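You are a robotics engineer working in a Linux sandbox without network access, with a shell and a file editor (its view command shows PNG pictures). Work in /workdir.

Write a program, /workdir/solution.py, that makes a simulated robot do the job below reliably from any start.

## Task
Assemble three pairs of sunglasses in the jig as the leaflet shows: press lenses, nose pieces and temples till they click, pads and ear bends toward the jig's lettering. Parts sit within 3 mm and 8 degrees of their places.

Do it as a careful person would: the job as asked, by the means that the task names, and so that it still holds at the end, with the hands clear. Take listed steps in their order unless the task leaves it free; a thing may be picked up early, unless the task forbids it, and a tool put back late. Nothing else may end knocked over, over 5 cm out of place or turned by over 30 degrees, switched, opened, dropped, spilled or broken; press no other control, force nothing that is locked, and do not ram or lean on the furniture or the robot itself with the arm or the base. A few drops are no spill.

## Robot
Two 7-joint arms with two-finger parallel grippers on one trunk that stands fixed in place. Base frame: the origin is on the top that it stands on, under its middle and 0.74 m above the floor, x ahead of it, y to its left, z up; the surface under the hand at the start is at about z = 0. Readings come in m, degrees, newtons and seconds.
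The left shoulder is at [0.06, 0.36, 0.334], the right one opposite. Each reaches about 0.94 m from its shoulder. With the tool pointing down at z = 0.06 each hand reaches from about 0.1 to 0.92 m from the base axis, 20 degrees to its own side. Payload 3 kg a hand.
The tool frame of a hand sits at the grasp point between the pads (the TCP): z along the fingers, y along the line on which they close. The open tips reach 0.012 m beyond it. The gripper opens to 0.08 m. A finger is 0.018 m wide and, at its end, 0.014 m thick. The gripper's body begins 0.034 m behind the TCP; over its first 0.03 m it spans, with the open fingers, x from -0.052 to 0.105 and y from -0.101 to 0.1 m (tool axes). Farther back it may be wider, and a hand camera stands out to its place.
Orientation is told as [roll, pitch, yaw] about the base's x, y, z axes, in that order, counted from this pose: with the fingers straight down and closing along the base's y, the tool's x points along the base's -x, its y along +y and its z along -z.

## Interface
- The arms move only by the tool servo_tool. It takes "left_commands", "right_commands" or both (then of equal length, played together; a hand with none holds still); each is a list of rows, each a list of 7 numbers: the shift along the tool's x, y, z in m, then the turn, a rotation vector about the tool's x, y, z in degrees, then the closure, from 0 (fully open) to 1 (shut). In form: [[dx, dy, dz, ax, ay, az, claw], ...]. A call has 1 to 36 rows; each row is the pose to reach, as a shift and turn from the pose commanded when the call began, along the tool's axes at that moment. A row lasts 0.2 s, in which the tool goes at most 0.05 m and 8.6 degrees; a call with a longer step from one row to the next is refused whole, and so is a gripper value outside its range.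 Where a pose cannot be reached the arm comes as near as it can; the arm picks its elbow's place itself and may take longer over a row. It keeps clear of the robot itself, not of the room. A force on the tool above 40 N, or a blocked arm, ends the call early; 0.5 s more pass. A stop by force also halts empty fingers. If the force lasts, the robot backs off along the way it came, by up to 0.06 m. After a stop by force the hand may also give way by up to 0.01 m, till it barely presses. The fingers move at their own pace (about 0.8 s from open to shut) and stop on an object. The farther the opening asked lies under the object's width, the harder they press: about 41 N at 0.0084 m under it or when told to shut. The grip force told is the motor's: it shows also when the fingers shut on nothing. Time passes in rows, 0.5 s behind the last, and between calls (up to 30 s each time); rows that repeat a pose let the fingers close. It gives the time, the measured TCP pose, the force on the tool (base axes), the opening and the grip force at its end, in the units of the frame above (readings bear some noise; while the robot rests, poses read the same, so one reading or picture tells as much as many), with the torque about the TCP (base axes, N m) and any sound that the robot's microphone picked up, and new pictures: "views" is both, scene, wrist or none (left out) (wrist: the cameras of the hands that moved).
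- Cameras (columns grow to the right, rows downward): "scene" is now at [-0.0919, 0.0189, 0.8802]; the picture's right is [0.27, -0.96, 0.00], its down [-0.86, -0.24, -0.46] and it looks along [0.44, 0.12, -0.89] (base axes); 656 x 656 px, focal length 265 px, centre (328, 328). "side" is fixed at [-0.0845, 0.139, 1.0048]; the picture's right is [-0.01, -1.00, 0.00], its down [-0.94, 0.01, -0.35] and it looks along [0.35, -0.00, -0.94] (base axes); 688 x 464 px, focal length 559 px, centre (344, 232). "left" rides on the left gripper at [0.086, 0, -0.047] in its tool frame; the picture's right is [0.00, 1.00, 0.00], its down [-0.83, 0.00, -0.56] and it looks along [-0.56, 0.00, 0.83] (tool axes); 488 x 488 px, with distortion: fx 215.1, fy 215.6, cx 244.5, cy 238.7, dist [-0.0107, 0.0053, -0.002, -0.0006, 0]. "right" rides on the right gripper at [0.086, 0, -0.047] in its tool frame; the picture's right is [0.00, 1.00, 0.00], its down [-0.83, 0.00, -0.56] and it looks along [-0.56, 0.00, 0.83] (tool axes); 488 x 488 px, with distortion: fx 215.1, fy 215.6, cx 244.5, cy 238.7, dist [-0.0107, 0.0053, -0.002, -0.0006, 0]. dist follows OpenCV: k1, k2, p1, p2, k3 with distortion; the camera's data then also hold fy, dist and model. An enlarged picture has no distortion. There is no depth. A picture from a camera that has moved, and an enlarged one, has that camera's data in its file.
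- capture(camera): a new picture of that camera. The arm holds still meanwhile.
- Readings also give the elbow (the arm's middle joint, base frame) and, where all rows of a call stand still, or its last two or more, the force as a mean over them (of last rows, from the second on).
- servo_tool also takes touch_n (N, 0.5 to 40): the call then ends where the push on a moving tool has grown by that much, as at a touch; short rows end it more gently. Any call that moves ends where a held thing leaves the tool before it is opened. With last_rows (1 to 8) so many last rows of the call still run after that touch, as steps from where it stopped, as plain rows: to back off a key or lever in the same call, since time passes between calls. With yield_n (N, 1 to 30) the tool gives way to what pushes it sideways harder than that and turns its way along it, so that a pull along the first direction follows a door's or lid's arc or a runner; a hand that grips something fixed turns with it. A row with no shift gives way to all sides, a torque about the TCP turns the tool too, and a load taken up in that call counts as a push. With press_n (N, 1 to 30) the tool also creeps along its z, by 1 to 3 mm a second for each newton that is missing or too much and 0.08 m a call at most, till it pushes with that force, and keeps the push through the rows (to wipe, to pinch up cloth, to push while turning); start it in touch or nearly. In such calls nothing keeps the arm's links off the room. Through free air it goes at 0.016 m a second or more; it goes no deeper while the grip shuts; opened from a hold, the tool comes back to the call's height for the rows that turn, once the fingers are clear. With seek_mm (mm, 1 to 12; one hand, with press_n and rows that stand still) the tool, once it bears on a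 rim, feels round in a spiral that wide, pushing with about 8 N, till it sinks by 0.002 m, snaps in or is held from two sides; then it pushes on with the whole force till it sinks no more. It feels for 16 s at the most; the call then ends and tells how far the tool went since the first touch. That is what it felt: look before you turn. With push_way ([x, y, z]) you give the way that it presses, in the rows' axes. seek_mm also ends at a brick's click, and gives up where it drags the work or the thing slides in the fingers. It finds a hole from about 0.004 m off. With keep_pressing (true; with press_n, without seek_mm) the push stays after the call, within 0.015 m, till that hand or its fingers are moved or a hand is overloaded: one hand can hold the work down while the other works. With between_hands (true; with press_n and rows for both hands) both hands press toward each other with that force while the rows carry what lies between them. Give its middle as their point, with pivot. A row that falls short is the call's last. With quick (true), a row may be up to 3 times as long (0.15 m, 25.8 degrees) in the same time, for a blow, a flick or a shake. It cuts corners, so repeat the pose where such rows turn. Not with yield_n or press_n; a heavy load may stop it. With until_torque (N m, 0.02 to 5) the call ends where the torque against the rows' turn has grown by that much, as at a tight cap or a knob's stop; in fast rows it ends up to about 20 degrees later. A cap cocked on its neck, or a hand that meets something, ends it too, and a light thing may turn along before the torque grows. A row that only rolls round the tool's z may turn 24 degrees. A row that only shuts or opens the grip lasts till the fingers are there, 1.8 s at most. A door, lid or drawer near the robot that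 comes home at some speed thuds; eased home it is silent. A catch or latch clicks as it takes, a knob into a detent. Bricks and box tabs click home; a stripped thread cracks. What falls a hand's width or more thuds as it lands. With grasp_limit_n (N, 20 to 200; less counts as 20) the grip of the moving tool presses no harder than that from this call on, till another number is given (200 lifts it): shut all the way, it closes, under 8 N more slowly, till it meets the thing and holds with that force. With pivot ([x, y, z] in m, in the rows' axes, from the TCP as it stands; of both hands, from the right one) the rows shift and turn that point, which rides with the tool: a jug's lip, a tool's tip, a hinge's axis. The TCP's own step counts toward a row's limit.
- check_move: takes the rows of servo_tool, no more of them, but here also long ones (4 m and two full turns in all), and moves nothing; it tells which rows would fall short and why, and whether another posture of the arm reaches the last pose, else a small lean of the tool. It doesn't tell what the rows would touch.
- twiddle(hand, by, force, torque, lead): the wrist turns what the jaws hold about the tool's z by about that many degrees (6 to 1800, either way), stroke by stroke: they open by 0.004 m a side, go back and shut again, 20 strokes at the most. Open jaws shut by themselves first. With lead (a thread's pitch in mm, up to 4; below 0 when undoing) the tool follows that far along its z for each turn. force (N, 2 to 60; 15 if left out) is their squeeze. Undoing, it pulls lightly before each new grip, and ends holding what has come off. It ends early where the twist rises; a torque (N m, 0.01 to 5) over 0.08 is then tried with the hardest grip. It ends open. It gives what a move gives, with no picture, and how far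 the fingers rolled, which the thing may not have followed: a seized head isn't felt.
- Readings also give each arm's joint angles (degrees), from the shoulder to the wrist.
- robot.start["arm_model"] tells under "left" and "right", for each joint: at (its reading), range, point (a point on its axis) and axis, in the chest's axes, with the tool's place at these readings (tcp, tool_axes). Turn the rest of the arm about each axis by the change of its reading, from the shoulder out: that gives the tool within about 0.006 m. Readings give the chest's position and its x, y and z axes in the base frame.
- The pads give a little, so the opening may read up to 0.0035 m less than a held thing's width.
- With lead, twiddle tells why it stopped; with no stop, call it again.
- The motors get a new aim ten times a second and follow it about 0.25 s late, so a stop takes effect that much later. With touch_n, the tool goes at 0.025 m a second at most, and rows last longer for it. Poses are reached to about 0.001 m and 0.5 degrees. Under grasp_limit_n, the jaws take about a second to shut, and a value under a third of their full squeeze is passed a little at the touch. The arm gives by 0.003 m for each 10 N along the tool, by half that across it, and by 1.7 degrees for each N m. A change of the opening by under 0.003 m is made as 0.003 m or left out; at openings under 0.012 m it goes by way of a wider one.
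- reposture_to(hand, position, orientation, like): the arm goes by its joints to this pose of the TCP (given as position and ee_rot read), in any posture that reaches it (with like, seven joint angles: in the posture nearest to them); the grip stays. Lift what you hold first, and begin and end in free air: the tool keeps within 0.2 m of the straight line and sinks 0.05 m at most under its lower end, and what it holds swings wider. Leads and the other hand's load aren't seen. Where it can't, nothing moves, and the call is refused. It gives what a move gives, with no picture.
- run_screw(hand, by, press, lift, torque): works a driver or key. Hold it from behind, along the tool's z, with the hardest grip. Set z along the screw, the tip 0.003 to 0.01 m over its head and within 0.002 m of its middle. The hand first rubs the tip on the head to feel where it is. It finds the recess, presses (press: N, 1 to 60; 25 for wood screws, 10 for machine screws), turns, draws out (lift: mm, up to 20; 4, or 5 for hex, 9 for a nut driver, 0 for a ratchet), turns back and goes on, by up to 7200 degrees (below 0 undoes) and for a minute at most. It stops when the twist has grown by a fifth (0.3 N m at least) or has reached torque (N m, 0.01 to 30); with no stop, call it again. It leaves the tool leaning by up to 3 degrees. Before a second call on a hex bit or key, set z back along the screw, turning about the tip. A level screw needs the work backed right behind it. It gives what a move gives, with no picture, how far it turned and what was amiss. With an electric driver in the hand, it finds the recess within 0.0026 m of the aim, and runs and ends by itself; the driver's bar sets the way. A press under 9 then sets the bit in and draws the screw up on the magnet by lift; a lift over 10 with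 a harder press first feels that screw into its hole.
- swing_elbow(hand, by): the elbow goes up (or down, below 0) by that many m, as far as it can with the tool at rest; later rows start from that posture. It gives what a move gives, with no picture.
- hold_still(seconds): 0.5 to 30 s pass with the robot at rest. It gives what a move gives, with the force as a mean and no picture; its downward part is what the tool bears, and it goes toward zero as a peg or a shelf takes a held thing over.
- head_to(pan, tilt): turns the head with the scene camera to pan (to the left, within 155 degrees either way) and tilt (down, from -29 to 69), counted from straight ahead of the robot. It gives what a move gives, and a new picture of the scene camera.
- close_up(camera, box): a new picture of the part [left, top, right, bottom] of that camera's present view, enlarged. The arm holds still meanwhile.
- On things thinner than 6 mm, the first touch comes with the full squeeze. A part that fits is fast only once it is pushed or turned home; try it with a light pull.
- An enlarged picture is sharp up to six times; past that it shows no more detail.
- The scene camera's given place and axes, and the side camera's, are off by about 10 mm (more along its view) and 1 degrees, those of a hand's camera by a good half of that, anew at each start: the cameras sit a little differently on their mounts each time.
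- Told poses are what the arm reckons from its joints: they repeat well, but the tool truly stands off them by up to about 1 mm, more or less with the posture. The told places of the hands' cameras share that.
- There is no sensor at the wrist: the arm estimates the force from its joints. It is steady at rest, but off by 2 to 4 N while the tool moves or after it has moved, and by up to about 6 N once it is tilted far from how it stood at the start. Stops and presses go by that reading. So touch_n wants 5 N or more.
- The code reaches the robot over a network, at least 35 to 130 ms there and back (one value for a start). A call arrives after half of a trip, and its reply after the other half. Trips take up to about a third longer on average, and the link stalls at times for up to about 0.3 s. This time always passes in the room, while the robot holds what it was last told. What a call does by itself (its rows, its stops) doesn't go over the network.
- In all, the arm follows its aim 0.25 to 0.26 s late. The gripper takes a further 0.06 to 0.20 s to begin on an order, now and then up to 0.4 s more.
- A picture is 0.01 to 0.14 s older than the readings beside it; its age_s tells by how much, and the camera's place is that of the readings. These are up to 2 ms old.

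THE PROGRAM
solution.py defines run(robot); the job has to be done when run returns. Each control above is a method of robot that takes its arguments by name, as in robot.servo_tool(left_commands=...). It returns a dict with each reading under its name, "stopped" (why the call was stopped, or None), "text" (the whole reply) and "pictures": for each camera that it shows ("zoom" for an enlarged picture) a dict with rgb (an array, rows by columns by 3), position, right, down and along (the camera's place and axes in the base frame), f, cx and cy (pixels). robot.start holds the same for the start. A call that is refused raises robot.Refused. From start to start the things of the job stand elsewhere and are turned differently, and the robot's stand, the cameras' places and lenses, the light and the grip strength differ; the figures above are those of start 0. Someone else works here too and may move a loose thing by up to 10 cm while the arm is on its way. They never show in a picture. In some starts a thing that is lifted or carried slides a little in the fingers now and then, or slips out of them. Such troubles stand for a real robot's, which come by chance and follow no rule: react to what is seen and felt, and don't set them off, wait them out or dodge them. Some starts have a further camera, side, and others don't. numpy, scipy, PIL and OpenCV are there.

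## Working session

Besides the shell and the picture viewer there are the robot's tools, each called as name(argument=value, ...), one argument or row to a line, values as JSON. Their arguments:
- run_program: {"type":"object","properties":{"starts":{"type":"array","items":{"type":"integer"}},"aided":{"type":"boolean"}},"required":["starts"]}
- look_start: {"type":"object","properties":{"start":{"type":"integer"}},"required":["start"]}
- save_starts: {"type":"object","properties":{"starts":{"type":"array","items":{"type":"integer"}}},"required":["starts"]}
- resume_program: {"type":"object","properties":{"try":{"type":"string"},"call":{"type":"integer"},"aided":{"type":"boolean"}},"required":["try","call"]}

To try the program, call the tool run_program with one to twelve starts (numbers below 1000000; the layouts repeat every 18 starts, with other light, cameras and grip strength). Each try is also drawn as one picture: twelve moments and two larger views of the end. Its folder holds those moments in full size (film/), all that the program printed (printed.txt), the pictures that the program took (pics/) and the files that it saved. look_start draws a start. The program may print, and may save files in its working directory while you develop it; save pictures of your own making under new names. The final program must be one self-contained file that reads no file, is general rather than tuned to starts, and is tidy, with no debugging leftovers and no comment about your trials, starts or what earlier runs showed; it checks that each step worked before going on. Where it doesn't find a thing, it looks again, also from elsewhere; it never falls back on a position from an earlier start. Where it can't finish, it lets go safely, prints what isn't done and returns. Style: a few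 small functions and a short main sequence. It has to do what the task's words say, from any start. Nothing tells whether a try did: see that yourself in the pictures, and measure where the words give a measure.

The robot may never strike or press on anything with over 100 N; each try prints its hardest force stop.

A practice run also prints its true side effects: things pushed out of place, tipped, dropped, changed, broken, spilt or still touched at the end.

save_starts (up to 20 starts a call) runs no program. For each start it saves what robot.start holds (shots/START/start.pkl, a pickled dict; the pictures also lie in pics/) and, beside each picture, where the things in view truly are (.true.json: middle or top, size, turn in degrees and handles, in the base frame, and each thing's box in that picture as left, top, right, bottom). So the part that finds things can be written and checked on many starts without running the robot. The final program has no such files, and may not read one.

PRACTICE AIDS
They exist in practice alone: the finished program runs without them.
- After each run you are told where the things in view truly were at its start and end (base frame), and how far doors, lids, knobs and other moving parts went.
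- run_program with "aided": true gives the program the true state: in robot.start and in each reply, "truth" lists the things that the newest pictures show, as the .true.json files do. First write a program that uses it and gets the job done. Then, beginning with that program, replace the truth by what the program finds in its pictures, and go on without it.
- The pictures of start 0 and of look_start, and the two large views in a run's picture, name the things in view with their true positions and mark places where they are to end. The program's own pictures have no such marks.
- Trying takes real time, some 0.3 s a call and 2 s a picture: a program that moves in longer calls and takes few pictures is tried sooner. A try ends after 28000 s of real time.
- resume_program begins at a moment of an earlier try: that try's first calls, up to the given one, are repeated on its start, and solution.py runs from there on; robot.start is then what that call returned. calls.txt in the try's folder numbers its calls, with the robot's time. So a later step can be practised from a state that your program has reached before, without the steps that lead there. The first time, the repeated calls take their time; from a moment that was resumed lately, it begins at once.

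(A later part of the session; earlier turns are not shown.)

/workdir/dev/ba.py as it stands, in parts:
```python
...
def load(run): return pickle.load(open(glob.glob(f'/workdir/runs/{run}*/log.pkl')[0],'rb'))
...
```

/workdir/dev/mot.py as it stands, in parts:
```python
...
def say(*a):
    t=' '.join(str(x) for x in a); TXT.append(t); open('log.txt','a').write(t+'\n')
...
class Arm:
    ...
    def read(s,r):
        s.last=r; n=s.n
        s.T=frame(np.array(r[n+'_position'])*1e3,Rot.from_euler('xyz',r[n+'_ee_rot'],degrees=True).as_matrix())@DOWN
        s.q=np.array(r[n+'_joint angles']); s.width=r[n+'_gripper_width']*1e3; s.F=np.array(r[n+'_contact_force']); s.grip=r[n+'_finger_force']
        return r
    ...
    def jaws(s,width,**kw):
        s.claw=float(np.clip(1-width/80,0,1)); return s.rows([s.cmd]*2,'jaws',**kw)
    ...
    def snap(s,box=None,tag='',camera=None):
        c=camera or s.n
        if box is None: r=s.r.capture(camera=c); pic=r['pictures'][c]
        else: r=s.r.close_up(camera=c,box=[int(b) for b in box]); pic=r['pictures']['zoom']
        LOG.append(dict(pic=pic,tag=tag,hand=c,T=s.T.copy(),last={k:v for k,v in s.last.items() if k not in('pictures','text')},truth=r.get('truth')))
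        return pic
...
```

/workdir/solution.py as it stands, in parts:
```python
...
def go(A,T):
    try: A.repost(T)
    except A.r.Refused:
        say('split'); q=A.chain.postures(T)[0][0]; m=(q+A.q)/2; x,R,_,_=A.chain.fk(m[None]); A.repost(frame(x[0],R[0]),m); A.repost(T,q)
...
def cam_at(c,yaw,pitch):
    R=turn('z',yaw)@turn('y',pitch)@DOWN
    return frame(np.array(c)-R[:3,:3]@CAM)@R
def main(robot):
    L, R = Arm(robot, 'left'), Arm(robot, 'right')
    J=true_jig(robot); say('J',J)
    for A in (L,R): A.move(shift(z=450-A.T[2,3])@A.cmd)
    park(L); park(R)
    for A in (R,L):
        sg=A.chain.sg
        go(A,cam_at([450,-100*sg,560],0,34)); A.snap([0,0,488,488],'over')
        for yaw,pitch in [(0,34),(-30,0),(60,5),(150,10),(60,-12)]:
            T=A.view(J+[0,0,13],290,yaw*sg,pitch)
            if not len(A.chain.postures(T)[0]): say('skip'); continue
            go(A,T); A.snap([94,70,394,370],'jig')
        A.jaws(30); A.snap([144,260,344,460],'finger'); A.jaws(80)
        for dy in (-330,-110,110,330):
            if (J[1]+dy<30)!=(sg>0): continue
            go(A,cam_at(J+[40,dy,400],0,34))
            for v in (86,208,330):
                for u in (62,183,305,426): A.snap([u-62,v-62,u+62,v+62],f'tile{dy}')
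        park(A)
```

run_program(
  starts=[10,8],
  aided=true,
)

```text
start 10: the program crashed; ended at 14 s after 11 calls; force stops 0; side effects: none; picture: runs/015_start10/film.png
truly, at the start (base frame, m): black sunglass front middle [0.127, 0.637, 0.006], turned -106.0 degrees; red sunglass front middle [0.256, 0.236, 0.023], turned -39.0 degrees; cream sunglass front middle [0.251, 0.438, 0.024], turned -99.0 degrees; square green lens middle [0.247, 0.119, 0.024], turned -91.0 degrees; black click-in temple middle [0.335, 0.623, 0.078], turned -180.0 degrees; square green lens middle [0.243, 0.038, 0.024], turned -90.0 degrees; black click-in temple middle [0.295, 0.623, 0.078], turned -180.0 degrees; nose piece middle [0.326, -0.107, 0.005], turned 104.0 degrees; round brown lens middle [0.387, 0.11, 0.024], turned -90.0 degrees; red click-in temple middle [0.255, 0.623, 0.078], turned -180.0 degrees; round brown lens middle [0.387, 0.044, 0.024], turned -92.0 degrees; red click-in temple middle [0.215, 0.623, 0.078], turned -180.0 degrees; nose piece middle [0.393, 0.245, 0.018], turned -150.0 degrees; oval blue lens middle [0.315, 0.11, 0.024], turned -90.0 degrees; cream click-in temple middle [0.415, 0.623, 0.078], turned -180.0 degrees; oval blue lens middle [0.315, 0.038, 0.024], turned -90.0 degrees
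truly, at the end (base frame, m): black sunglass front middle [0.127, 0.637, 0.006], turned -106.0 degrees; red sunglass front middle [0.256, 0.236, 0.023], turned -39.0 degrees; cream sunglass front middle [0.251, 0.438, 0.024], turned -99.0 degrees; square green lens middle [0.247, 0.119, 0.024], turned -91.0 degrees; black click-in temple middle [0.335, 0.623, 0.078], turned -180.0 degrees; square green lens middle [0.243, 0.038, 0.024], turned -90.0 degrees; black click-in temple middle [0.295, 0.623, 0.078], turned -180.0 degrees; nose piece middle [0.326, -0.107, 0.005], turned 104.0 degrees; round brown lens middle [0.387, 0.11, 0.024], turned -90.0 degrees; red click-in temple middle [0.255, 0.623, 0.078], turned -180.0 degrees; round brown lens middle [0.387, 0.044, 0.024], turned -92.0 degrees; red click-in temple middle [0.215, 0.623, 0.078], turned -180.0 degrees; nose piece middle [0.393, 0.245, 0.018], turned -150.0 degrees; oval blue lens middle [0.315, 0.11, 0.024], turned -90.0 degrees; cream click-in temple middle [0.415, 0.623, 0.078], turned -180.0 degrees; oval blue lens middle [0.315, 0.038, 0.024], turned -90.0 degrees
Traceback (most recent call last):
  File "solution.py", line 9, in go
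    try: A.repost(T)
         ~~~~~~~~^^^
  File "/workdir/dev/mot.py", line 87, in repost
    s.read(s.r.reposture_to(hand=s.n,position=[float(v) for v in T[:3,3]/1e3],orientation=[float(v) for v in rpy(T)],like=[float(v) for v in like]))
           ~~~~~~~~~~~~~~~~^^^^^^^^^^^^^^^^^^^^^^^^^^^^^^^^^^^^^^^^^^^^^^^^^^^^^^^^^^^^^^^^^^^^^^^^^^^^^^^^^^^^^^^^^^^^^^^^^^^^^^^^^^^^^^^^^^^^^^^^
Refused: it found no way there; nothing moved

During handling of the above exception, another exception occurred:

Traceback (most recent call last):
  File "solution.py", line 4, in run
    try: main(robot)
         ~~~~^^^^^^^
  File "solution.py", line 27, in main
    go(A,T); A.snap([94,70,394,370],'jig')
    ~~^^^^^
  File "solution.py", line 11, in go
    say('split'); q=A.chain.postures(T)[0][0]; m=(q+A.q)/2; x,R,_,_=A.chain.fk(m[None]); A.repost(frame(x[0],R[0]),m); A.repost(T,q)
                                                                                                                       ~~~~~~~~^^^^^
  File "/workdir/dev/mot.py", line 87, in repost
    s.read(s.r.reposture_to(hand=s.n,position=[float(v) for v in T[:3,3]/1e3],orientation=[float(v) for v in rpy(T)],like=[float(v) for v in like]))
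           ~~~~~~~~~~~~~~~~^^^^^^^^^^^^^^^^^^^^^^^^^^^^^^^^^^^^^^^^^^^^^^^^^^^^^^^^^^^^^^^^^^^^^^^^^^^^^^^^^^^^^^^^^^^^^^^^^^^^^^^^^^^^^^^^^^^^^^^^
Refused: it found no way there; nothing moved

start 8: the program ran to its end; ended at 58 s after 86 calls; force stops 0; side effects: none; picture: runs/015_start8/film.png
truly, at the start (base frame, m): black sunglass front middle [0.461, 0.12, 0.021], turned -121.0 degrees; red sunglass front middle [0.18, -0.2, 0.006], turned -82.0 degrees; cream sunglass front middle [0.374, -0.034, 0.023], turned -11.0 degrees; square green lens middle [0.293, -0.24, 0.024], turned -90.0 degrees; black click-in temple middle [0.385, 0.273, 0.078], turned 180.0 degrees; square green lens middle [0.293, -0.311, 0.024], turned -96.0 degrees; black click-in temple middle [0.345, 0.273, 0.078], turned 180.0 degrees; nose piece middle [0.499, -0.211, 0.005], turned -159.0 degrees; round brown lens middle [0.437, -0.24, 0.024], turned -90.0 degrees; red click-in temple middle [0.305, 0.273, 0.078], turned 180.0 degrees; round brown lens middle [0.432, -0.312, 0.024], turned -89.0 degrees; red click-in temple middle [0.265, 0.273, 0.078], turned 180.0 degrees; nose piece middle [0.432, -0.102, 0.018], turned -170.0 degrees; oval blue lens middle [0.365, -0.24, 0.024], turned -90.0 degrees; cream click-in temple middle [0.465, 0.273, 0.078], turned 180.0 degrees; oval blue lens middle [0.362, -0.357, 0.013], turned -96.0 degrees
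truly, at the end (base frame, m): black sunglass front middle [0.461, 0.12, 0.021], turned -121.0 degrees; red sunglass front middle [0.18, -0.2, 0.006], turned -82.0 degrees; cream sunglass front middle [0.374, -0.034, 0.023], turned -11.0 degrees; square green lens middle [0.293, -0.24, 0.024], turned -90.0 degrees; black click-in temple middle [0.385, 0.273, 0.078], turned 180.0 degrees; square green lens middle [0.293, -0.311, 0.024], turned -96.0 degrees; black click-in temple middle [0.345, 0.273, 0.078], turned 180.0 degrees; nose piece middle [0.499, -0.211, 0.005], turned -159.0 degrees; round brown lens middle [0.437, -0.24, 0.024], turned -90.0 degrees; red click-in temple middle [0.305, 0.273, 0.078], turned 180.0 degrees; round brown lens middle [0.432, -0.312, 0.024], turned -89.0 degrees; red click-in temple middle [0.265, 0.273, 0.078], turned 180.0 degrees; nose piece middle [0.432, -0.102, 0.018], turned -170.0 degrees; oval blue lens middle [0.365, -0.24, 0.024], turned -90.0 degrees; cream click-in temple middle [0.465, 0.273, 0.078], turned 180.0 degrees; oval blue lens middle [0.362, -0.357, 0.013], turned -96.0 degrees
```

```bash
cd /workdir; tail -n 3 runs/015_start10/log.txt | cut -c1-250; du -sh runs/015_start8; df -h . | tail -1; ls -la --time-style=full-iso runs/015_start8 | cut -c24-; python - <<'EOF'
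import sys; sys.path.insert(0,'dev')
from mot import *
L=pickle.load(open('runs/015_start8/log.pkl','rb'))
for l in L[:12]:
    p=l['pic']; print(l['tag'],p['position'],p['along'],round(p['f'],1),round(p['cx'],1),round(p['cy'],1),p.get('fy'))
ims=[cv2.imdecode(l['pic']['jpg'],1) for l in L]
t=[i for i,l in zip(ims,L) if l['tag']=='tile-110']
M=np.vstack([np.hstack(t[k*4:k*4+4]) for k in range(3)])
top=np.hstack([cv2.resize(i,(244,244),interpolation=cv2.INTER_AREA) for i in ims[:6]])
M=cv2.resize(M,(1464,1098),interpolation=cv2.INTER_AREA)
cv2.imwrite('tmp/a.png',np.vstack([top,M])[:,:,::-1])
EOF
```

```text
12.3 r repost [55 46  2 66 26 87 51] [359.5 270.3 215.8] [ 0.  34.   0.1] err [-0.47  0.3  -0.18  0.06  0.   -0.08] F [ 0.4 -1.6  0.4] w 80.0 g 0 q [55 47  2 66 26 88 51]  
split
14.2 r repost [65 40  1 78 13 72 78] [310.2 291.3 201.5] [ -8.   14.2 -18.3] err [-0.3   1.06 -0.34 -0.06 -0.14  0.16] F [0.6 0.3 1.7] w 80.0 g 0 q [65 40  2 78 13 72 78]  
40M	runs/015_start8
/dev/vda        252G  1.9G   80G   3% /

nt     4096 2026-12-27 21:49:45.065304041 +0000 .
nt     4096 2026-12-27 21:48:36.793301162 +0000 ..
nt     1709 1970-01-01 00:00:00.000000000 +0000 calls.txt
nt     4096 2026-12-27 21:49:45.049304040 +0000 film
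nt  1025305 1970-01-01 00:00:00.000000000 +0000 film.png
nt 17915661 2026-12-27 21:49:39.509303807 +0000 log.pkl
nt     4515 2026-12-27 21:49:38.982838321 +0000 log.txt
nt     4096 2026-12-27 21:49:37.947392141 +0000 pics
nt        0 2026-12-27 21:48:36.861301164 +0000 printed.txt
nt     1519 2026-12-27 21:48:36.585624521 +0000 solution.py
over [ 0.45 -0.1   0.56] [ 0. -0. -1.] 214.1 243.9 237.0 None
jig [ 0.36 -0.08  0.3 ] [ 0.01  0.   -1.  ] 347.1 244.3 272.8 None
jig [0.22 0.   0.25] [ 0.49 -0.29 -0.83] 347.1 244.3 272.8 None
jig [ 0.3  -0.2   0.27] [ 0.24  0.42 -0.87] 347.1 244.3 272.8 None
jig [ 0.47 -0.14  0.28] [-0.35  0.21 -0.91] 347.1 244.3 272.8 None
finger [ 0.47 -0.14  0.28] [-0.35  0.21 -0.91] 519.1 244.6 -51.4 None
tile-330 [ 0.41 -0.41  0.4 ] [ 0.01  0.   -1.  ] 844.9 960.8 840.2 None
tile-330 [ 0.41 -0.41  0.4 ] [ 0.01  0.   -1.  ] 844.4 485.3 841.6 None
tile-330 [ 0.41 -0.41  0.4 ] [ 0.01  0.   -1.  ] 843.2 5.8 840.8 None
tile-330 [ 0.41 -0.41  0.4 ] [ 0.01  0.   -1.  ] 841.5 -469.1 838.9 None
tile-330 [ 0.41 -0.41  0.4 ] [ 0.01  0.   -1.  ] 842.0 960.2 362.3 None
tile-330 [ 0.41 -0.41  0.4 ] [ 0.01  0.   -1.  ] 844.4 485.9 363.6 None
```

View /workdir/tmp/a.png

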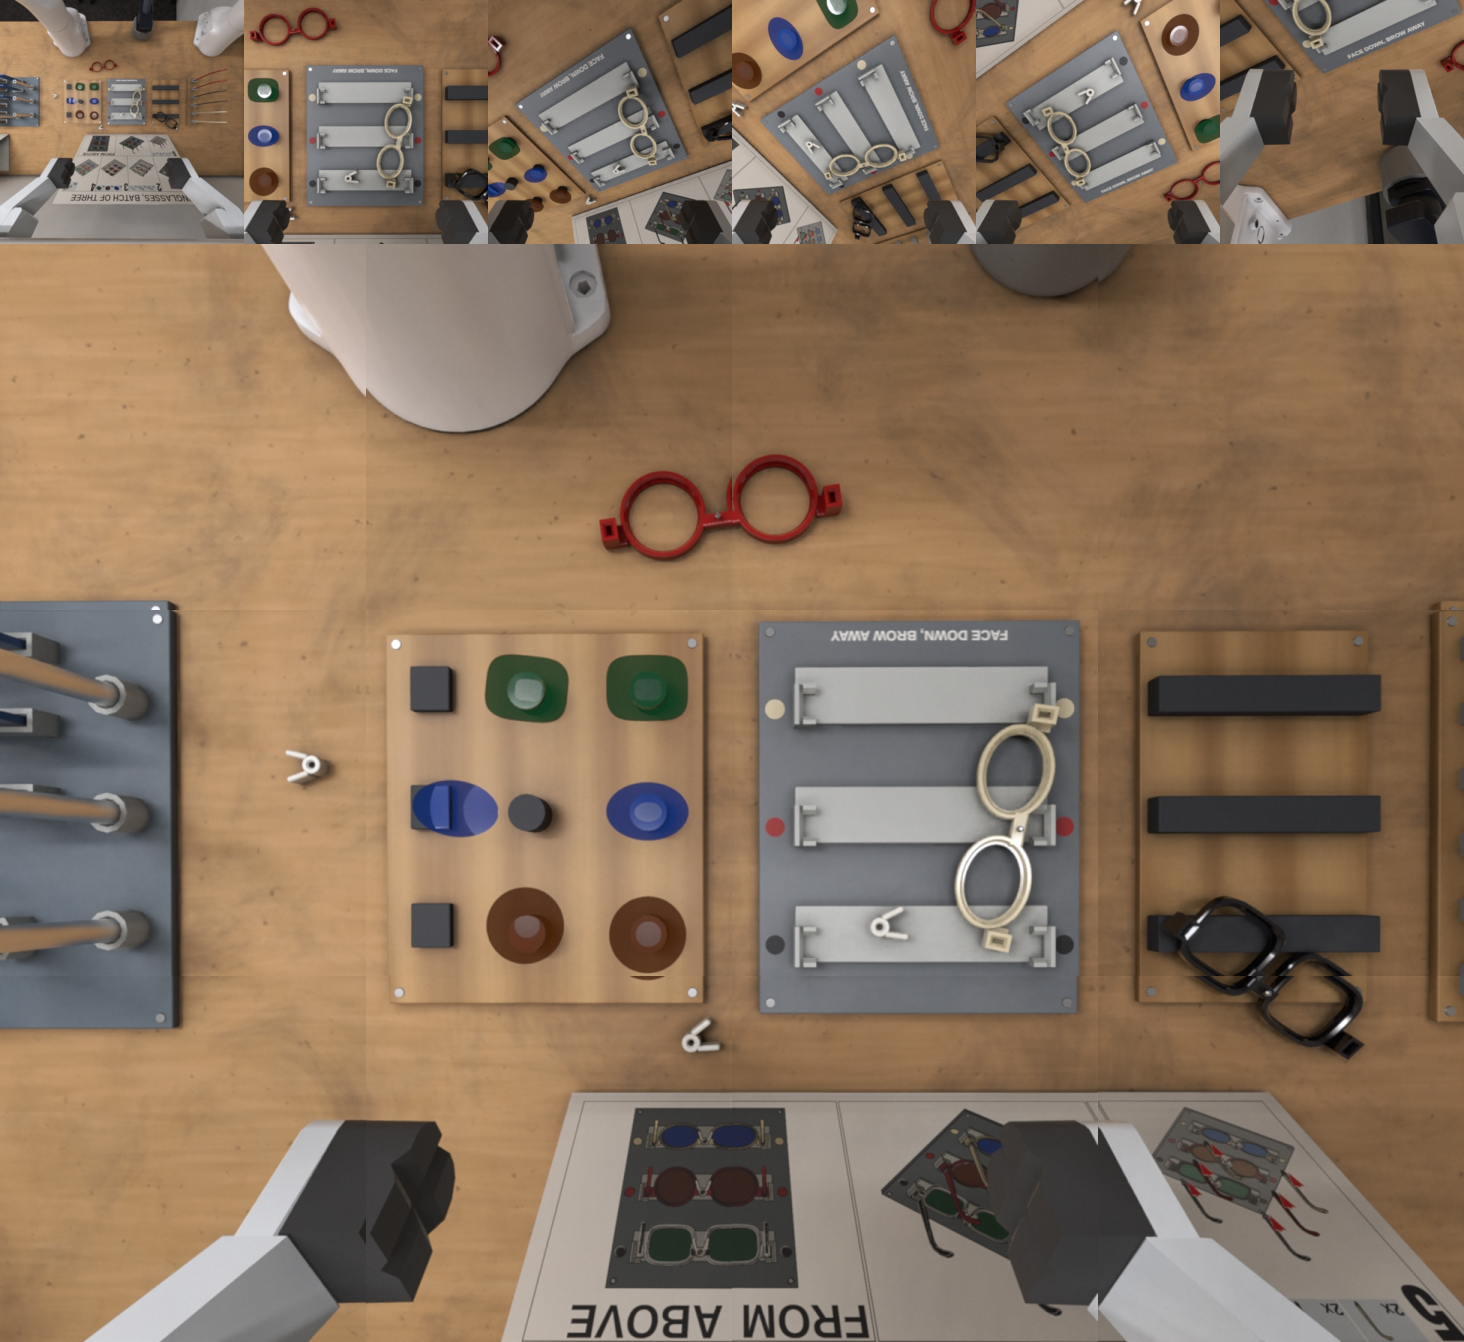

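```bash
cd /workdir; python - <<'EOF'
s=open('solution.py').read()
s=s.replace("""            go(A,T); A.snap([94,70,394,370],'jig')
""","""            try: go(A,T)
            except robot.Refused: say('refused',T[:3,3],yaw); continue
            A.snap([114,90,374,350],'jig')
""")
s=s.replace("[(0,34),(-30,0),(60,5),(150,10),(60,-12)]","[(0,34),(-30,0),(60,5),(150,10),(60,-12),(110,20)]")
s=s.replace("A.snap([144,260,344,460],'finger'); A.jaws(80)","A.snap([164,280,324,440],'finger'); A.jaws(80)")
s=s.replace("""            go(A,cam_at(J+[40,dy,400],0,34))
""","""            try: go(A,cam_at(J+[60,dy,400],0,34))
            except robot.Refused: say('refused station',dy); continue
""")
s=s.replace("for v in (86,208,330):","for v in (110,230,350):").replace("for u in (62,183,305,426):","for u in (64,184,304,424):")
open('solution.py','w').write(s)
EOF
```

```text
(no output)
```

run_program(
  starts=[0,1,2,3,4,5,6,7,8],
  aided=true,
)

```text
start 0: the program ran to its end; ended at 67 s after 92 calls; force stops 0; side effects: none; picture: runs/016_start0/film.png
truly, at the start (base frame, m): black sunglass front middle [0.489, 0.166, 0.011], turned 92.0 degrees; red sunglass front middle [0.389, 0.154, 0.022], turned -84.0 degrees; cream sunglass front middle [0.385, -0.006, 0.019], turned -36.0 degrees; square green lens middle [0.292, -0.149, 0.024], turned -89.0 degrees; black click-in temple middle [0.385, 0.373, 0.078], turned -180.0 degrees; square green lens middle [0.293, -0.212, 0.024], turned -90.0 degrees; black click-in temple middle [0.345, 0.373, 0.078], turned -180.0 degrees; nose piece middle [0.151, 0.03, 0.005], turned -77.0 degrees; round brown lens middle [0.437, -0.14, 0.024], turned -90.0 degrees; red click-in temple middle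 [0.305, 0.373, 0.078], turned -180.0 degrees; round brown lens middle [0.429, -0.205, 0.024], turned -87.0 degrees; red click-in temple middle [0.265, 0.373, 0.078], turned -180.0 degrees; nose piece middle [0.192, 0.089, 0.005], turned 111.0 degrees; oval blue lens middle [0.365, -0.14, 0.024], turned -90.0 degrees; cream click-in temple middle [0.465, 0.373, 0.078], turned -180.0 degrees; oval blue lens middle [0.364, -0.225, 0.023], turned -93.0 degrees
truly, at the end (base frame, m): black sunglass front middle [0.489, 0.166, 0.011], turned 92.0 degrees; red sunglass front middle [0.389, 0.154, 0.022], turned -84.0 degrees; cream sunglass front middle [0.385, -0.006, 0.019], turned -36.0 degrees; square green lens middle [0.292, -0.149, 0.024], turned -89.0 degrees; black click-in temple middle [0.385, 0.373, 0.078], turned -180.0 degrees; square green lens middle [0.293, -0.212, 0.024], turned -90.0 degrees; black click-in temple middle [0.345, 0.373, 0.078], turned -180.0 degrees; nose piece middle [0.151, 0.03, 0.005], turned -77.0 degrees; round brown lens middle [0.437, -0.14, 0.024], turned -90.0 degrees; red click-in temple middle [0.305, 0.373, 0.078], turned -180.0 degrees; round brown lens middle [0.429, -0.205, 0.024], turned -87.0 degrees; red click-in temple middle [0.265, 0.373, 0.078], turned -180.0 degrees; nose piece middle [0.192, 0.089, 0.005], turned 111.0 degrees; oval blue lens middle [0.365, -0.14, 0.024], turned -90.0 degrees; cream click-in temple middle [0.465, 0.373, 0.078], turned -180.0 degrees; oval blue lens middle [0.364, -0.225, 0.023], turned -93.0 degrees

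start 1: the program ran to its end; ended at 63 s after 92 calls; force stops 0; side effects: none; picture: runs/016_start1/film.png
truly, at the start (base frame, m): black sunglass front middle [0.397, 0.026, 0.022], turned -68.0 degrees; red sunglass front middle [0.205, 0.12, 0.006], turned 100.0 degrees; cream sunglass front middle [0.225, 0.375, 0.009], turned -94.0 degrees; square green lens middle [0.301, -0.147, 0.024], turned -92.0 degrees; black click-in temple middle [0.385, 0.373, 0.078], turned -180.0 degrees; square green lens middle [0.292, -0.225, 0.023], turned -88.0 degrees; black click-in temple middle [0.345, 0.373, 0.078], turned -180.0 degrees; nose piece middle [0.199, -0.21, 0.005], turned -112.0 degrees; round brown lens middle [0.437, -0.14, 0.024], turned -90.0 degrees; red click-in temple middle [0.305, 0.373, 0.078], turned -180.0 degrees; round brown lens middle [0.427, -0.207, 0.024], turned -97.0 degrees; red click-in temple middle [0.265, 0.373, 0.078], turned -180.0 degrees; nose piece middle [0.499, -0.336, 0.005], turned 30.0 degrees; oval blue lens middle [0.365, -0.14, 0.024], turned -90.0 degrees; cream click-in temple middle [0.465, 0.373, 0.078], turned -180.0 degrees; oval blue lens middle [0.363, -0.21, 0.024], turned -83.0 degrees
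truly, at the end (base frame, m): black sunglass front middle [0.397, 0.026, 0.022], turned -68.0 degrees; red sunglass front middle [0.205, 0.12, 0.006], turned 100.0 degrees; cream sunglass front middle [0.225, 0.375, 0.009], turned -94.0 degrees; square green lens middle [0.301, -0.147, 0.024], turned -92.0 degrees; black click-in temple middle [0.385, 0.373, 0.078], turned -180.0 degrees; square green lens middle [0.292, -0.225, 0.023], turned -88.0 degrees; black click-in temple middle [0.345, 0.373, 0.078], turned -180.0 degrees; nose piece middle [0.199, -0.21, 0.005], turned -112.0 degrees; round brown lens middle [0.437, -0.14, 0.024], turned -90.0 degrees; red click-in temple middle [0.305, 0.373, 0.078], turned -180.0 degrees; round brown lens middle [0.427, -0.207, 0.024], turned -97.0 degrees; red click-in temple middle [0.265, 0.373, 0.078], turned -180.0 degrees; nose piece middle [0.499, -0.336, 0.005], turned 30.0 degrees; oval blue lens middle [0.365, -0.14, 0.024], turned -90.0 degrees; cream click-in temple middle [0.465, 0.373, 0.078], turned -180.0 degrees; oval blue lens middle [0.363, -0.21, 0.024], turned -83.0 degrees

start 2: the program ran to its end; ended at 69 s after 90 calls; force stops 0; side effects: none; picture: runs/016_start2/film.png
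truly, at the start (base frame, m): black sunglass front middle [0.552, 0.309, 0.006], turned 143.0 degrees; red sunglass front middle [0.319, 0.097, 0.02], turned -82.0 degrees; cream sunglass front middle [0.436, 0.148, 0.024], turned -96.0 degrees; square green lens middle [0.298, -0.237, 0.024], turned -82.0 degrees; black click-in temple middle [0.385, 0.273, 0.078], turned -180.0 degrees; square green lens middle [0.293, -0.312, 0.024], turned -90.0 degrees; black click-in temple middle [0.345, 0.273, 0.078], turned -180.0 degrees; nose piece middle [0.3, -0.168, 0.013], turned -48.0 degrees; round brown lens middle [0.43, -0.247, 0.024], turned -84.0 degrees; red click-in temple middle [0.305, 0.273, 0.078], turned -180.0 degrees; round brown lens middle [0.434, -0.313, 0.024], turned -87.0 degrees; red click-in temple middle [0.265, 0.273, 0.078], turned -180.0 degrees; nose piece middle [0.281, -0.393, 0.014], turned 112.0 degrees; oval blue lens middle [0.365, -0.24, 0.024], turned -90.0 degrees; cream click-in temple middle [0.465, 0.273, 0.078], turned -180.0 degrees; oval blue lens middle [0.361, -0.314, 0.024], turned -90.0 degrees
truly, at the end (base frame, m): black sunglass front middle [0.552, 0.309, 0.006], turned 143.0 degrees; red sunglass front middle [0.319, 0.097, 0.02], turned -82.0 degrees; cream sunglass front middle [0.436, 0.148, 0.024], turned -96.0 degrees; square green lens middle [0.298, -0.237, 0.024], turned -82.0 degrees; black click-in temple middle [0.385, 0.273, 0.078], turned -180.0 degrees; square green lens middle [0.293, -0.312, 0.024], turned -90.0 degrees; black click-in temple middle [0.345, 0.273, 0.078], turned -180.0 degrees; nose piece middle [0.3, -0.168, 0.013], turned -48.0 degrees; round brown lens middle [0.43,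 -0.247, 0.024], turned -84.0 degrees; red click-in temple middle [0.305, 0.273, 0.078], turned -180.0 degrees; round brown lens middle [0.434, -0.313, 0.024], turned -87.0 degrees; red click-in temple middle [0.265, 0.273, 0.078], turned -180.0 degrees; nose piece middle [0.281, -0.393, 0.014], turned 112.0 degrees; oval blue lens middle [0.365, -0.24, 0.024], turned -90.0 degrees; cream click-in temple middle [0.465, 0.273, 0.078], turned -180.0 degrees; oval blue lens middle [0.361, -0.314, 0.024], turned -90.0 degrees

start 3: the program ran to its end; ended at 67 s after 90 calls; force stops 0; side effects: none; picture: runs/016_start3/film.png
truly, at the start (base frame, m): black sunglass front middle [0.26, 0.025, 0.012], turned -180.0 degrees; red sunglass front middle [0.28, -0.064, 0.019], turned -165.0 degrees; cream sunglass front middle [0.177, 0.204, 0.006], turned 105.0 degrees; square green lens middle [0.293, -0.24, 0.024], turned -90.0 degrees; black click-in temple middle [0.385, 0.273, 0.078], turned -180.0 degrees; square green lens middle [0.293, -0.312, 0.024], turned -90.0 degrees; black click-in temple middle [0.345, 0.273, 0.078], turned -180.0 degrees; nose piece middle [0.163, -0.165, 0.005], turned -71.0 degrees; round brown lens middle [0.437, -0.24, 0.024], turned -90.0 degrees; red click-in temple middle [0.305, 0.273, 0.078], turned -180.0 degrees; round brown lens middle [0.434, -0.319, 0.024], turned -89.0 degrees; red click-in temple middle [0.265, 0.273, 0.078], turned -180.0 degrees; nose piece middle [0.501, -0.193, 0.005], turned 49.0 degrees; oval blue lens middle [0.365, -0.24, 0.024], turned -90.0 degrees; cream click-in temple middle [0.465, 0.273, 0.078], turned -180.0 degrees; oval blue lens middle [0.36, -0.316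, 0.024], turned -93.0 degrees
truly, at the end (base frame, m): black sunglass front middle [0.26, 0.025, 0.012], turned -180.0 degrees; red sunglass front middle [0.28, -0.064, 0.019], turned -165.0 degrees; cream sunglass front middle [0.177, 0.204, 0.006], turned 105.0 degrees; square green lens middle [0.293, -0.24, 0.024], turned -90.0 degrees; black click-in temple middle [0.385, 0.273, 0.078], turned -180.0 degrees; square green lens middle [0.293, -0.312, 0.024], turned -90.0 degrees; black click-in temple middle [0.345, 0.273, 0.078], turned -180.0 degrees; nose piece middle [0.163, -0.165, 0.005], turned -71.0 degrees; round brown lens middle [0.437, -0.24, 0.024], turned -90.0 degrees; red click-in temple middle [0.305, 0.273, 0.078], turned -180.0 degrees; round brown lens middle [0.434, -0.319, 0.024], turned -89.0 degrees; red click-in temple middle [0.265, 0.273, 0.078], turned -180.0 degrees; nose piece middle [0.501, -0.193, 0.005], turned 49.0 degrees; oval blue lens middle [0.365, -0.24, 0.024], turned -90.0 degrees; cream click-in temple middle [0.465, 0.273, 0.078], turned -180.0 degrees; oval blue lens middle [0.36, -0.316, 0.024], turned -93.0 degrees

start 4: the program ran to its end; ended at 66 s after 92 calls; force stops 0; side effects: none; picture: runs/016_start4/film.png
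truly, at the start (base frame, m): black sunglass front middle [0.187, 0.215, 0.006], turned 31.0 degrees; red sunglass front middle [0.246, 0.101, 0.016], turned -162.0 degrees; cream sunglass front middle [0.444, -0.028, 0.019], turned 4.0 degrees; square green lens middle [0.297, -0.134, 0.024], turned -90.0 degrees; black click-in temple middle [0.385, 0.373, 0.078], turned -180.0 degrees; square green lens middle [0.289, -0.215, 0.024], turned -92.0 degrees; black click-in temple middle [0.345, 0.373, 0.078], turned -180.0 degrees; nose piece middle [0.319, -0.273, 0.011], turned -121.0 degrees; round brown lens middle [0.437, -0.14, 0.024], turned -90.0 degrees; red click-in temple middle [0.305, 0.373, 0.078], turned -180.0 degrees; round brown lens middle [0.437, -0.212, 0.024], turned -90.0 degrees; red click-in temple middle [0.265, 0.373, 0.078], turned -180.0 degrees; nose piece middle [0.4, 0.051, 0.013], turned 179.0 degrees; oval blue lens middle [0.365, -0.14, 0.024], turned -90.0 degrees; cream click-in temple middle [0.465, 0.373, 0.078], turned -180.0 degrees; oval blue lens middle [0.365, -0.21, 0.024], turned -91.0 degrees
truly, at the end (base frame, m): black sunglass front middle [0.187, 0.215, 0.006], turned 31.0 degrees; red sunglass front middle [0.246, 0.101, 0.016], turned -162.0 degrees; cream sunglass front middle [0.444, -0.028, 0.019], turned 4.0 degrees; square green lens middle [0.297, -0.134, 0.024], turned -90.0 degrees; black click-in temple middle [0.385, 0.373, 0.078], turned -180.0 degrees; square green lens middle [0.289, -0.215, 0.024], turned -92.0 degrees; black click-in temple middle [0.345, 0.373, 0.078], turned -180.0 degrees; nose piece middle [0.319, -0.273, 0.011], turned -121.0 degrees; round brown lens middle [0.437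, -0.14, 0.024], turned -90.0 degrees; red click-in temple middle [0.305, 0.373, 0.078], turned -180.0 degrees; round brown lens middle [0.437, -0.212, 0.024], turned -90.0 degrees; red click-in temple middle [0.265, 0.373, 0.078], turned -180.0 degrees; nose piece middle [0.4, 0.051, 0.013], turned 179.0 degrees; oval blue lens middle [0.365, -0.14, 0.024], turned -90.0 degrees; cream click-in temple middle [0.465, 0.373, 0.078], turned -180.0 degrees; oval blue lens middle [0.365, -0.21, 0.024], turned -91.0 degrees

start 5: the program ran to its end; ended at 67 s after 92 calls; force stops 0; side effects: none; picture: runs/016_start5/film.png
truly, at the start (base frame, m): black sunglass front middle [0.123, -0.06, 0.006], turned -93.0 degrees; red sunglass front middle [0.241, -0.028, 0.023], turned -153.0 degrees; cream sunglass front middle [0.364, 0.159, 0.024], turned -164.0 degrees; square green lens middle [0.24, -0.246, 0.024], turned -84.0 degrees; black click-in temple middle [0.335, 0.273, 0.078], turned -180.0 degrees; square green lens middle [0.238, -0.339, 0.016], turned -87.0 degrees; black click-in temple middle [0.295, 0.273, 0.078], turned -180.0 degrees; nose piece middle [0.275, -0.445, 0.005], turned 23.0 degrees; round brown lens middle [0.387, -0.24, 0.024], turned -90.0 degrees; red click-in temple middle [0.255, 0.273, 0.078], turned -180.0 degrees; round brown lens middle [0.387, -0.305, 0.024], turned -89.0 degrees; red click-in temple middle [0.215, 0.273, 0.078], turned -180.0 degrees; nose piece middle [0.359, -0.486, 0.005], turned -6.0 degrees; oval blue lens middle [0.314, -0.243, 0.024], turned -90.0 degrees; cream click-in temple middle [0.415, 0.273, 0.078], turned -180.0 degrees; oval blue lens middle [0.315, -0.312,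 0.024], turned -90.0 degrees
truly, at the end (base frame, m): black sunglass front middle [0.123, -0.06, 0.006], turned -93.0 degrees; red sunglass front middle [0.241, -0.028, 0.023], turned -153.0 degrees; cream sunglass front middle [0.364, 0.159, 0.024], turned -164.0 degrees; square green lens middle [0.24, -0.246, 0.024], turned -84.0 degrees; black click-in temple middle [0.335, 0.273, 0.078], turned -180.0 degrees; square green lens middle [0.238, -0.339, 0.016], turned -87.0 degrees; black click-in temple middle [0.295, 0.273, 0.078], turned -180.0 degrees; nose piece middle [0.275, -0.445, 0.005], turned 23.0 degrees; round brown lens middle [0.387, -0.24, 0.024], turned -90.0 degrees; red click-in temple middle [0.255, 0.273, 0.078], turned -180.0 degrees; round brown lens middle [0.387, -0.305, 0.024], turned -89.0 degrees; red click-in temple middle [0.215, 0.273, 0.078], turned -180.0 degrees; nose piece middle [0.359, -0.486, 0.005], turned -6.0 degrees; oval blue lens middle [0.314, -0.243, 0.024], turned -90.0 degrees; cream click-in temple middle [0.415, 0.273, 0.078], turned -180.0 degrees; oval blue lens middle [0.315, -0.312, 0.024], turned -90.0 degrees

start 6: the program ran to its end; ended at 67 s after 90 calls; force stops 0; side effects: none; picture: runs/016_start6/film.png
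truly, at the start (base frame, m): black sunglass front middle [0.165, 0.566, 0.006], turned -94.0 degrees; red sunglass front middle [0.359, 0.328, 0.024], turned -47.0 degrees; cream sunglass front middle [0.323, 0.147, 0.019], turned -33.0 degrees; square green lens middle [0.239, 0.015, 0.024], turned -86.0 degrees; black click-in temple middle [0.335, 0.523, 0.078], turned 180.0 degrees; square green lens middle [0.245, -0.053, 0.024], turned -92.0 degrees; black click-in temple middle [0.295, 0.523, 0.078], turned 180.0 degrees; nose piece middle [0.493, -0.152, 0.005], turned 148.0 degrees; round brown lens middle [0.387, 0.01, 0.024], turned -90.0 degrees; red click-in temple middle [0.255, 0.523, 0.078], turned 180.0 degrees; round brown lens middle [0.387, -0.062, 0.024], turned -90.0 degrees; red click-in temple middle [0.215, 0.523, 0.078], turned 180.0 degrees; nose piece middle [0.183, 0.141, 0.007], turned 66.0 degrees; oval blue lens middle [0.315, 0.01, 0.024], turned -90.0 degrees; cream click-in temple middle [0.415, 0.523, 0.078], turned 180.0 degrees; oval blue lens middle [0.315, -0.062, 0.024], turned -90.0 degrees
truly, at the end (base frame, m): black sunglass front middle [0.165, 0.566, 0.006], turned -94.0 degrees; red sunglass front middle [0.359, 0.328, 0.024], turned -47.0 degrees; cream sunglass front middle [0.323, 0.147, 0.019], turned -33.0 degrees; square green lens middle [0.239, 0.015, 0.024], turned -86.0 degrees; black click-in temple middle [0.335, 0.523, 0.078], turned 180.0 degrees; square green lens middle [0.245, -0.053, 0.024], turned -92.0 degrees; black click-in temple middle [0.295, 0.523, 0.078], turned 180.0 degrees; nose piece middle [0.493, -0.152, 0.005], turned 148.0 degrees; round brown lens middle [0.387, 0.01,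 0.024], turned -90.0 degrees; red click-in temple middle [0.255, 0.523, 0.078], turned 180.0 degrees; round brown lens middle [0.387, -0.062, 0.024], turned -90.0 degrees; red click-in temple middle [0.215, 0.523, 0.078], turned 180.0 degrees; nose piece middle [0.183, 0.141, 0.007], turned 66.0 degrees; oval blue lens middle [0.315, 0.01, 0.024], turned -90.0 degrees; cream click-in temple middle [0.415, 0.523, 0.078], turned 180.0 degrees; oval blue lens middle [0.315, -0.062, 0.024], turned -90.0 degrees

start 7: the program ran to its end; ended at 62 s after 92 calls; force stops 0; side effects: none; picture: runs/016_start7/film.png
truly, at the start (base frame, m): black sunglass front middle [0.193, 0.278, 0.006], turned 71.0 degrees; red sunglass front middle [0.348, 0.229, 0.024], turned 162.0 degrees; cream sunglass front middle [0.326, 0.001, 0.019], turned -19.0 degrees; square green lens middle [0.293, -0.14, 0.024], turned -90.0 degrees; black click-in temple middle [0.385, 0.373, 0.078], turned 180.0 degrees; square green lens middle [0.296, -0.205, 0.024], turned -90.0 degrees; black click-in temple middle [0.345, 0.373, 0.078], turned 180.0 degrees; nose piece middle [0.254, -0.345, 0.005], turned 109.0 degrees; round brown lens middle [0.437, -0.14, 0.024], turned -90.0 degrees; red click-in temple middle [0.305, 0.373, 0.078], turned 180.0 degrees; round brown lens middle [0.437, -0.212, 0.024], turned -90.0 degrees; red click-in temple middle [0.265, 0.373, 0.078], turned 180.0 degrees; nose piece middle [0.143, -0.162, 0.005], turned 134.0 degrees; oval blue lens middle [0.365, -0.14, 0.024], turned -90.0 degrees; cream click-in temple middle [0.465, 0.373, 0.078], turned 180.0 degrees; oval blue lens middle [0.369, -0.221, 0.024], turned -83.0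 degrees
truly, at the end (base frame, m): black sunglass front middle [0.193, 0.278, 0.006], turned 71.0 degrees; red sunglass front middle [0.348, 0.229, 0.024], turned 162.0 degrees; cream sunglass front middle [0.326, 0.001, 0.019], turned -19.0 degrees; square green lens middle [0.293, -0.14, 0.024], turned -90.0 degrees; black click-in temple middle [0.385, 0.373, 0.078], turned 180.0 degrees; square green lens middle [0.296, -0.205, 0.024], turned -90.0 degrees; black click-in temple middle [0.345, 0.373, 0.078], turned 180.0 degrees; nose piece middle [0.254, -0.345, 0.005], turned 109.0 degrees; round brown lens middle [0.437, -0.14, 0.024], turned -90.0 degrees; red click-in temple middle [0.305, 0.373, 0.078], turned 180.0 degrees; round brown lens middle [0.437, -0.212, 0.024], turned -90.0 degrees; red click-in temple middle [0.265, 0.373, 0.078], turned 180.0 degrees; nose piece middle [0.143, -0.162, 0.005], turned 134.0 degrees; oval blue lens middle [0.365, -0.14, 0.024], turned -90.0 degrees; cream click-in temple middle [0.465, 0.373, 0.078], turned 180.0 degrees; oval blue lens middle [0.369, -0.221, 0.024], turned -83.0 degrees

start 8: the program ran to its end; ended at 63 s after 90 calls; force stops 0; side effects: none; picture: runs/016_start8/film.png
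truly, at the start (base frame, m): black sunglass front middle [0.461, 0.12, 0.021], turned -121.0 degrees; red sunglass front middle [0.18, -0.2, 0.006], turned -82.0 degrees; cream sunglass front middle [0.374, -0.034, 0.023], turned -11.0 degrees; square green lens middle [0.293, -0.24, 0.024], turned -90.0 degrees; black click-in temple middle [0.385, 0.273, 0.078], turned 180.0 degrees; square green lens middle [0.293, -0.311, 0.024], turned -96.0 degrees; black click-in temple middle [0.345, 0.273, 0.078], turned 180.0 degrees; nose piece middle [0.499, -0.211, 0.005], turned -159.0 degrees; round brown lens middle [0.437, -0.24, 0.024], turned -90.0 degrees; red click-in temple middle [0.305, 0.273, 0.078], turned 180.0 degrees; round brown lens middle [0.432, -0.312, 0.024], turned -89.0 degrees; red click-in temple middle [0.265, 0.273, 0.078], turned 180.0 degrees; nose piece middle [0.432, -0.102, 0.018], turned -170.0 degrees; oval blue lens middle [0.365, -0.24, 0.024], turned -90.0 degrees; cream click-in temple middle [0.465, 0.273, 0.078], turned 180.0 degrees; oval blue lens middle [0.362, -0.357, 0.013], turned -96.0 degrees
truly, at the end (base frame, m): black sunglass front middle [0.461, 0.12, 0.021], turned -121.0 degrees; red sunglass front middle [0.18, -0.2, 0.006], turned -82.0 degrees; cream sunglass front middle [0.374, -0.034, 0.023], turned -11.0 degrees; square green lens middle [0.293, -0.24, 0.024], turned -90.0 degrees; black click-in temple middle [0.385, 0.273, 0.078], turned 180.0 degrees; square green lens middle [0.293, -0.311, 0.024], turned -96.0 degrees; black click-in temple middle [0.345, 0.273, 0.078], turned 180.0 degrees; nose piece middle [0.499, -0.211, 0.005], turned -159.0 degrees; round brown lens middle [0.437, -0.24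, 0.024], turned -90.0 degrees; red click-in temple middle [0.305, 0.273, 0.078], turned 180.0 degrees; round brown lens middle [0.432, -0.312, 0.024], turned -89.0 degrees; red click-in temple middle [0.265, 0.273, 0.078], turned 180.0 degrees; nose piece middle [0.432, -0.102, 0.018], turned -170.0 degrees; oval blue lens middle [0.365, -0.24, 0.024], turned -90.0 degrees; cream click-in temple middle [0.465, 0.273, 0.078], turned 180.0 degrees; oval blue lens middle [0.362, -0.357, 0.013], turned -96.0 degrees
```

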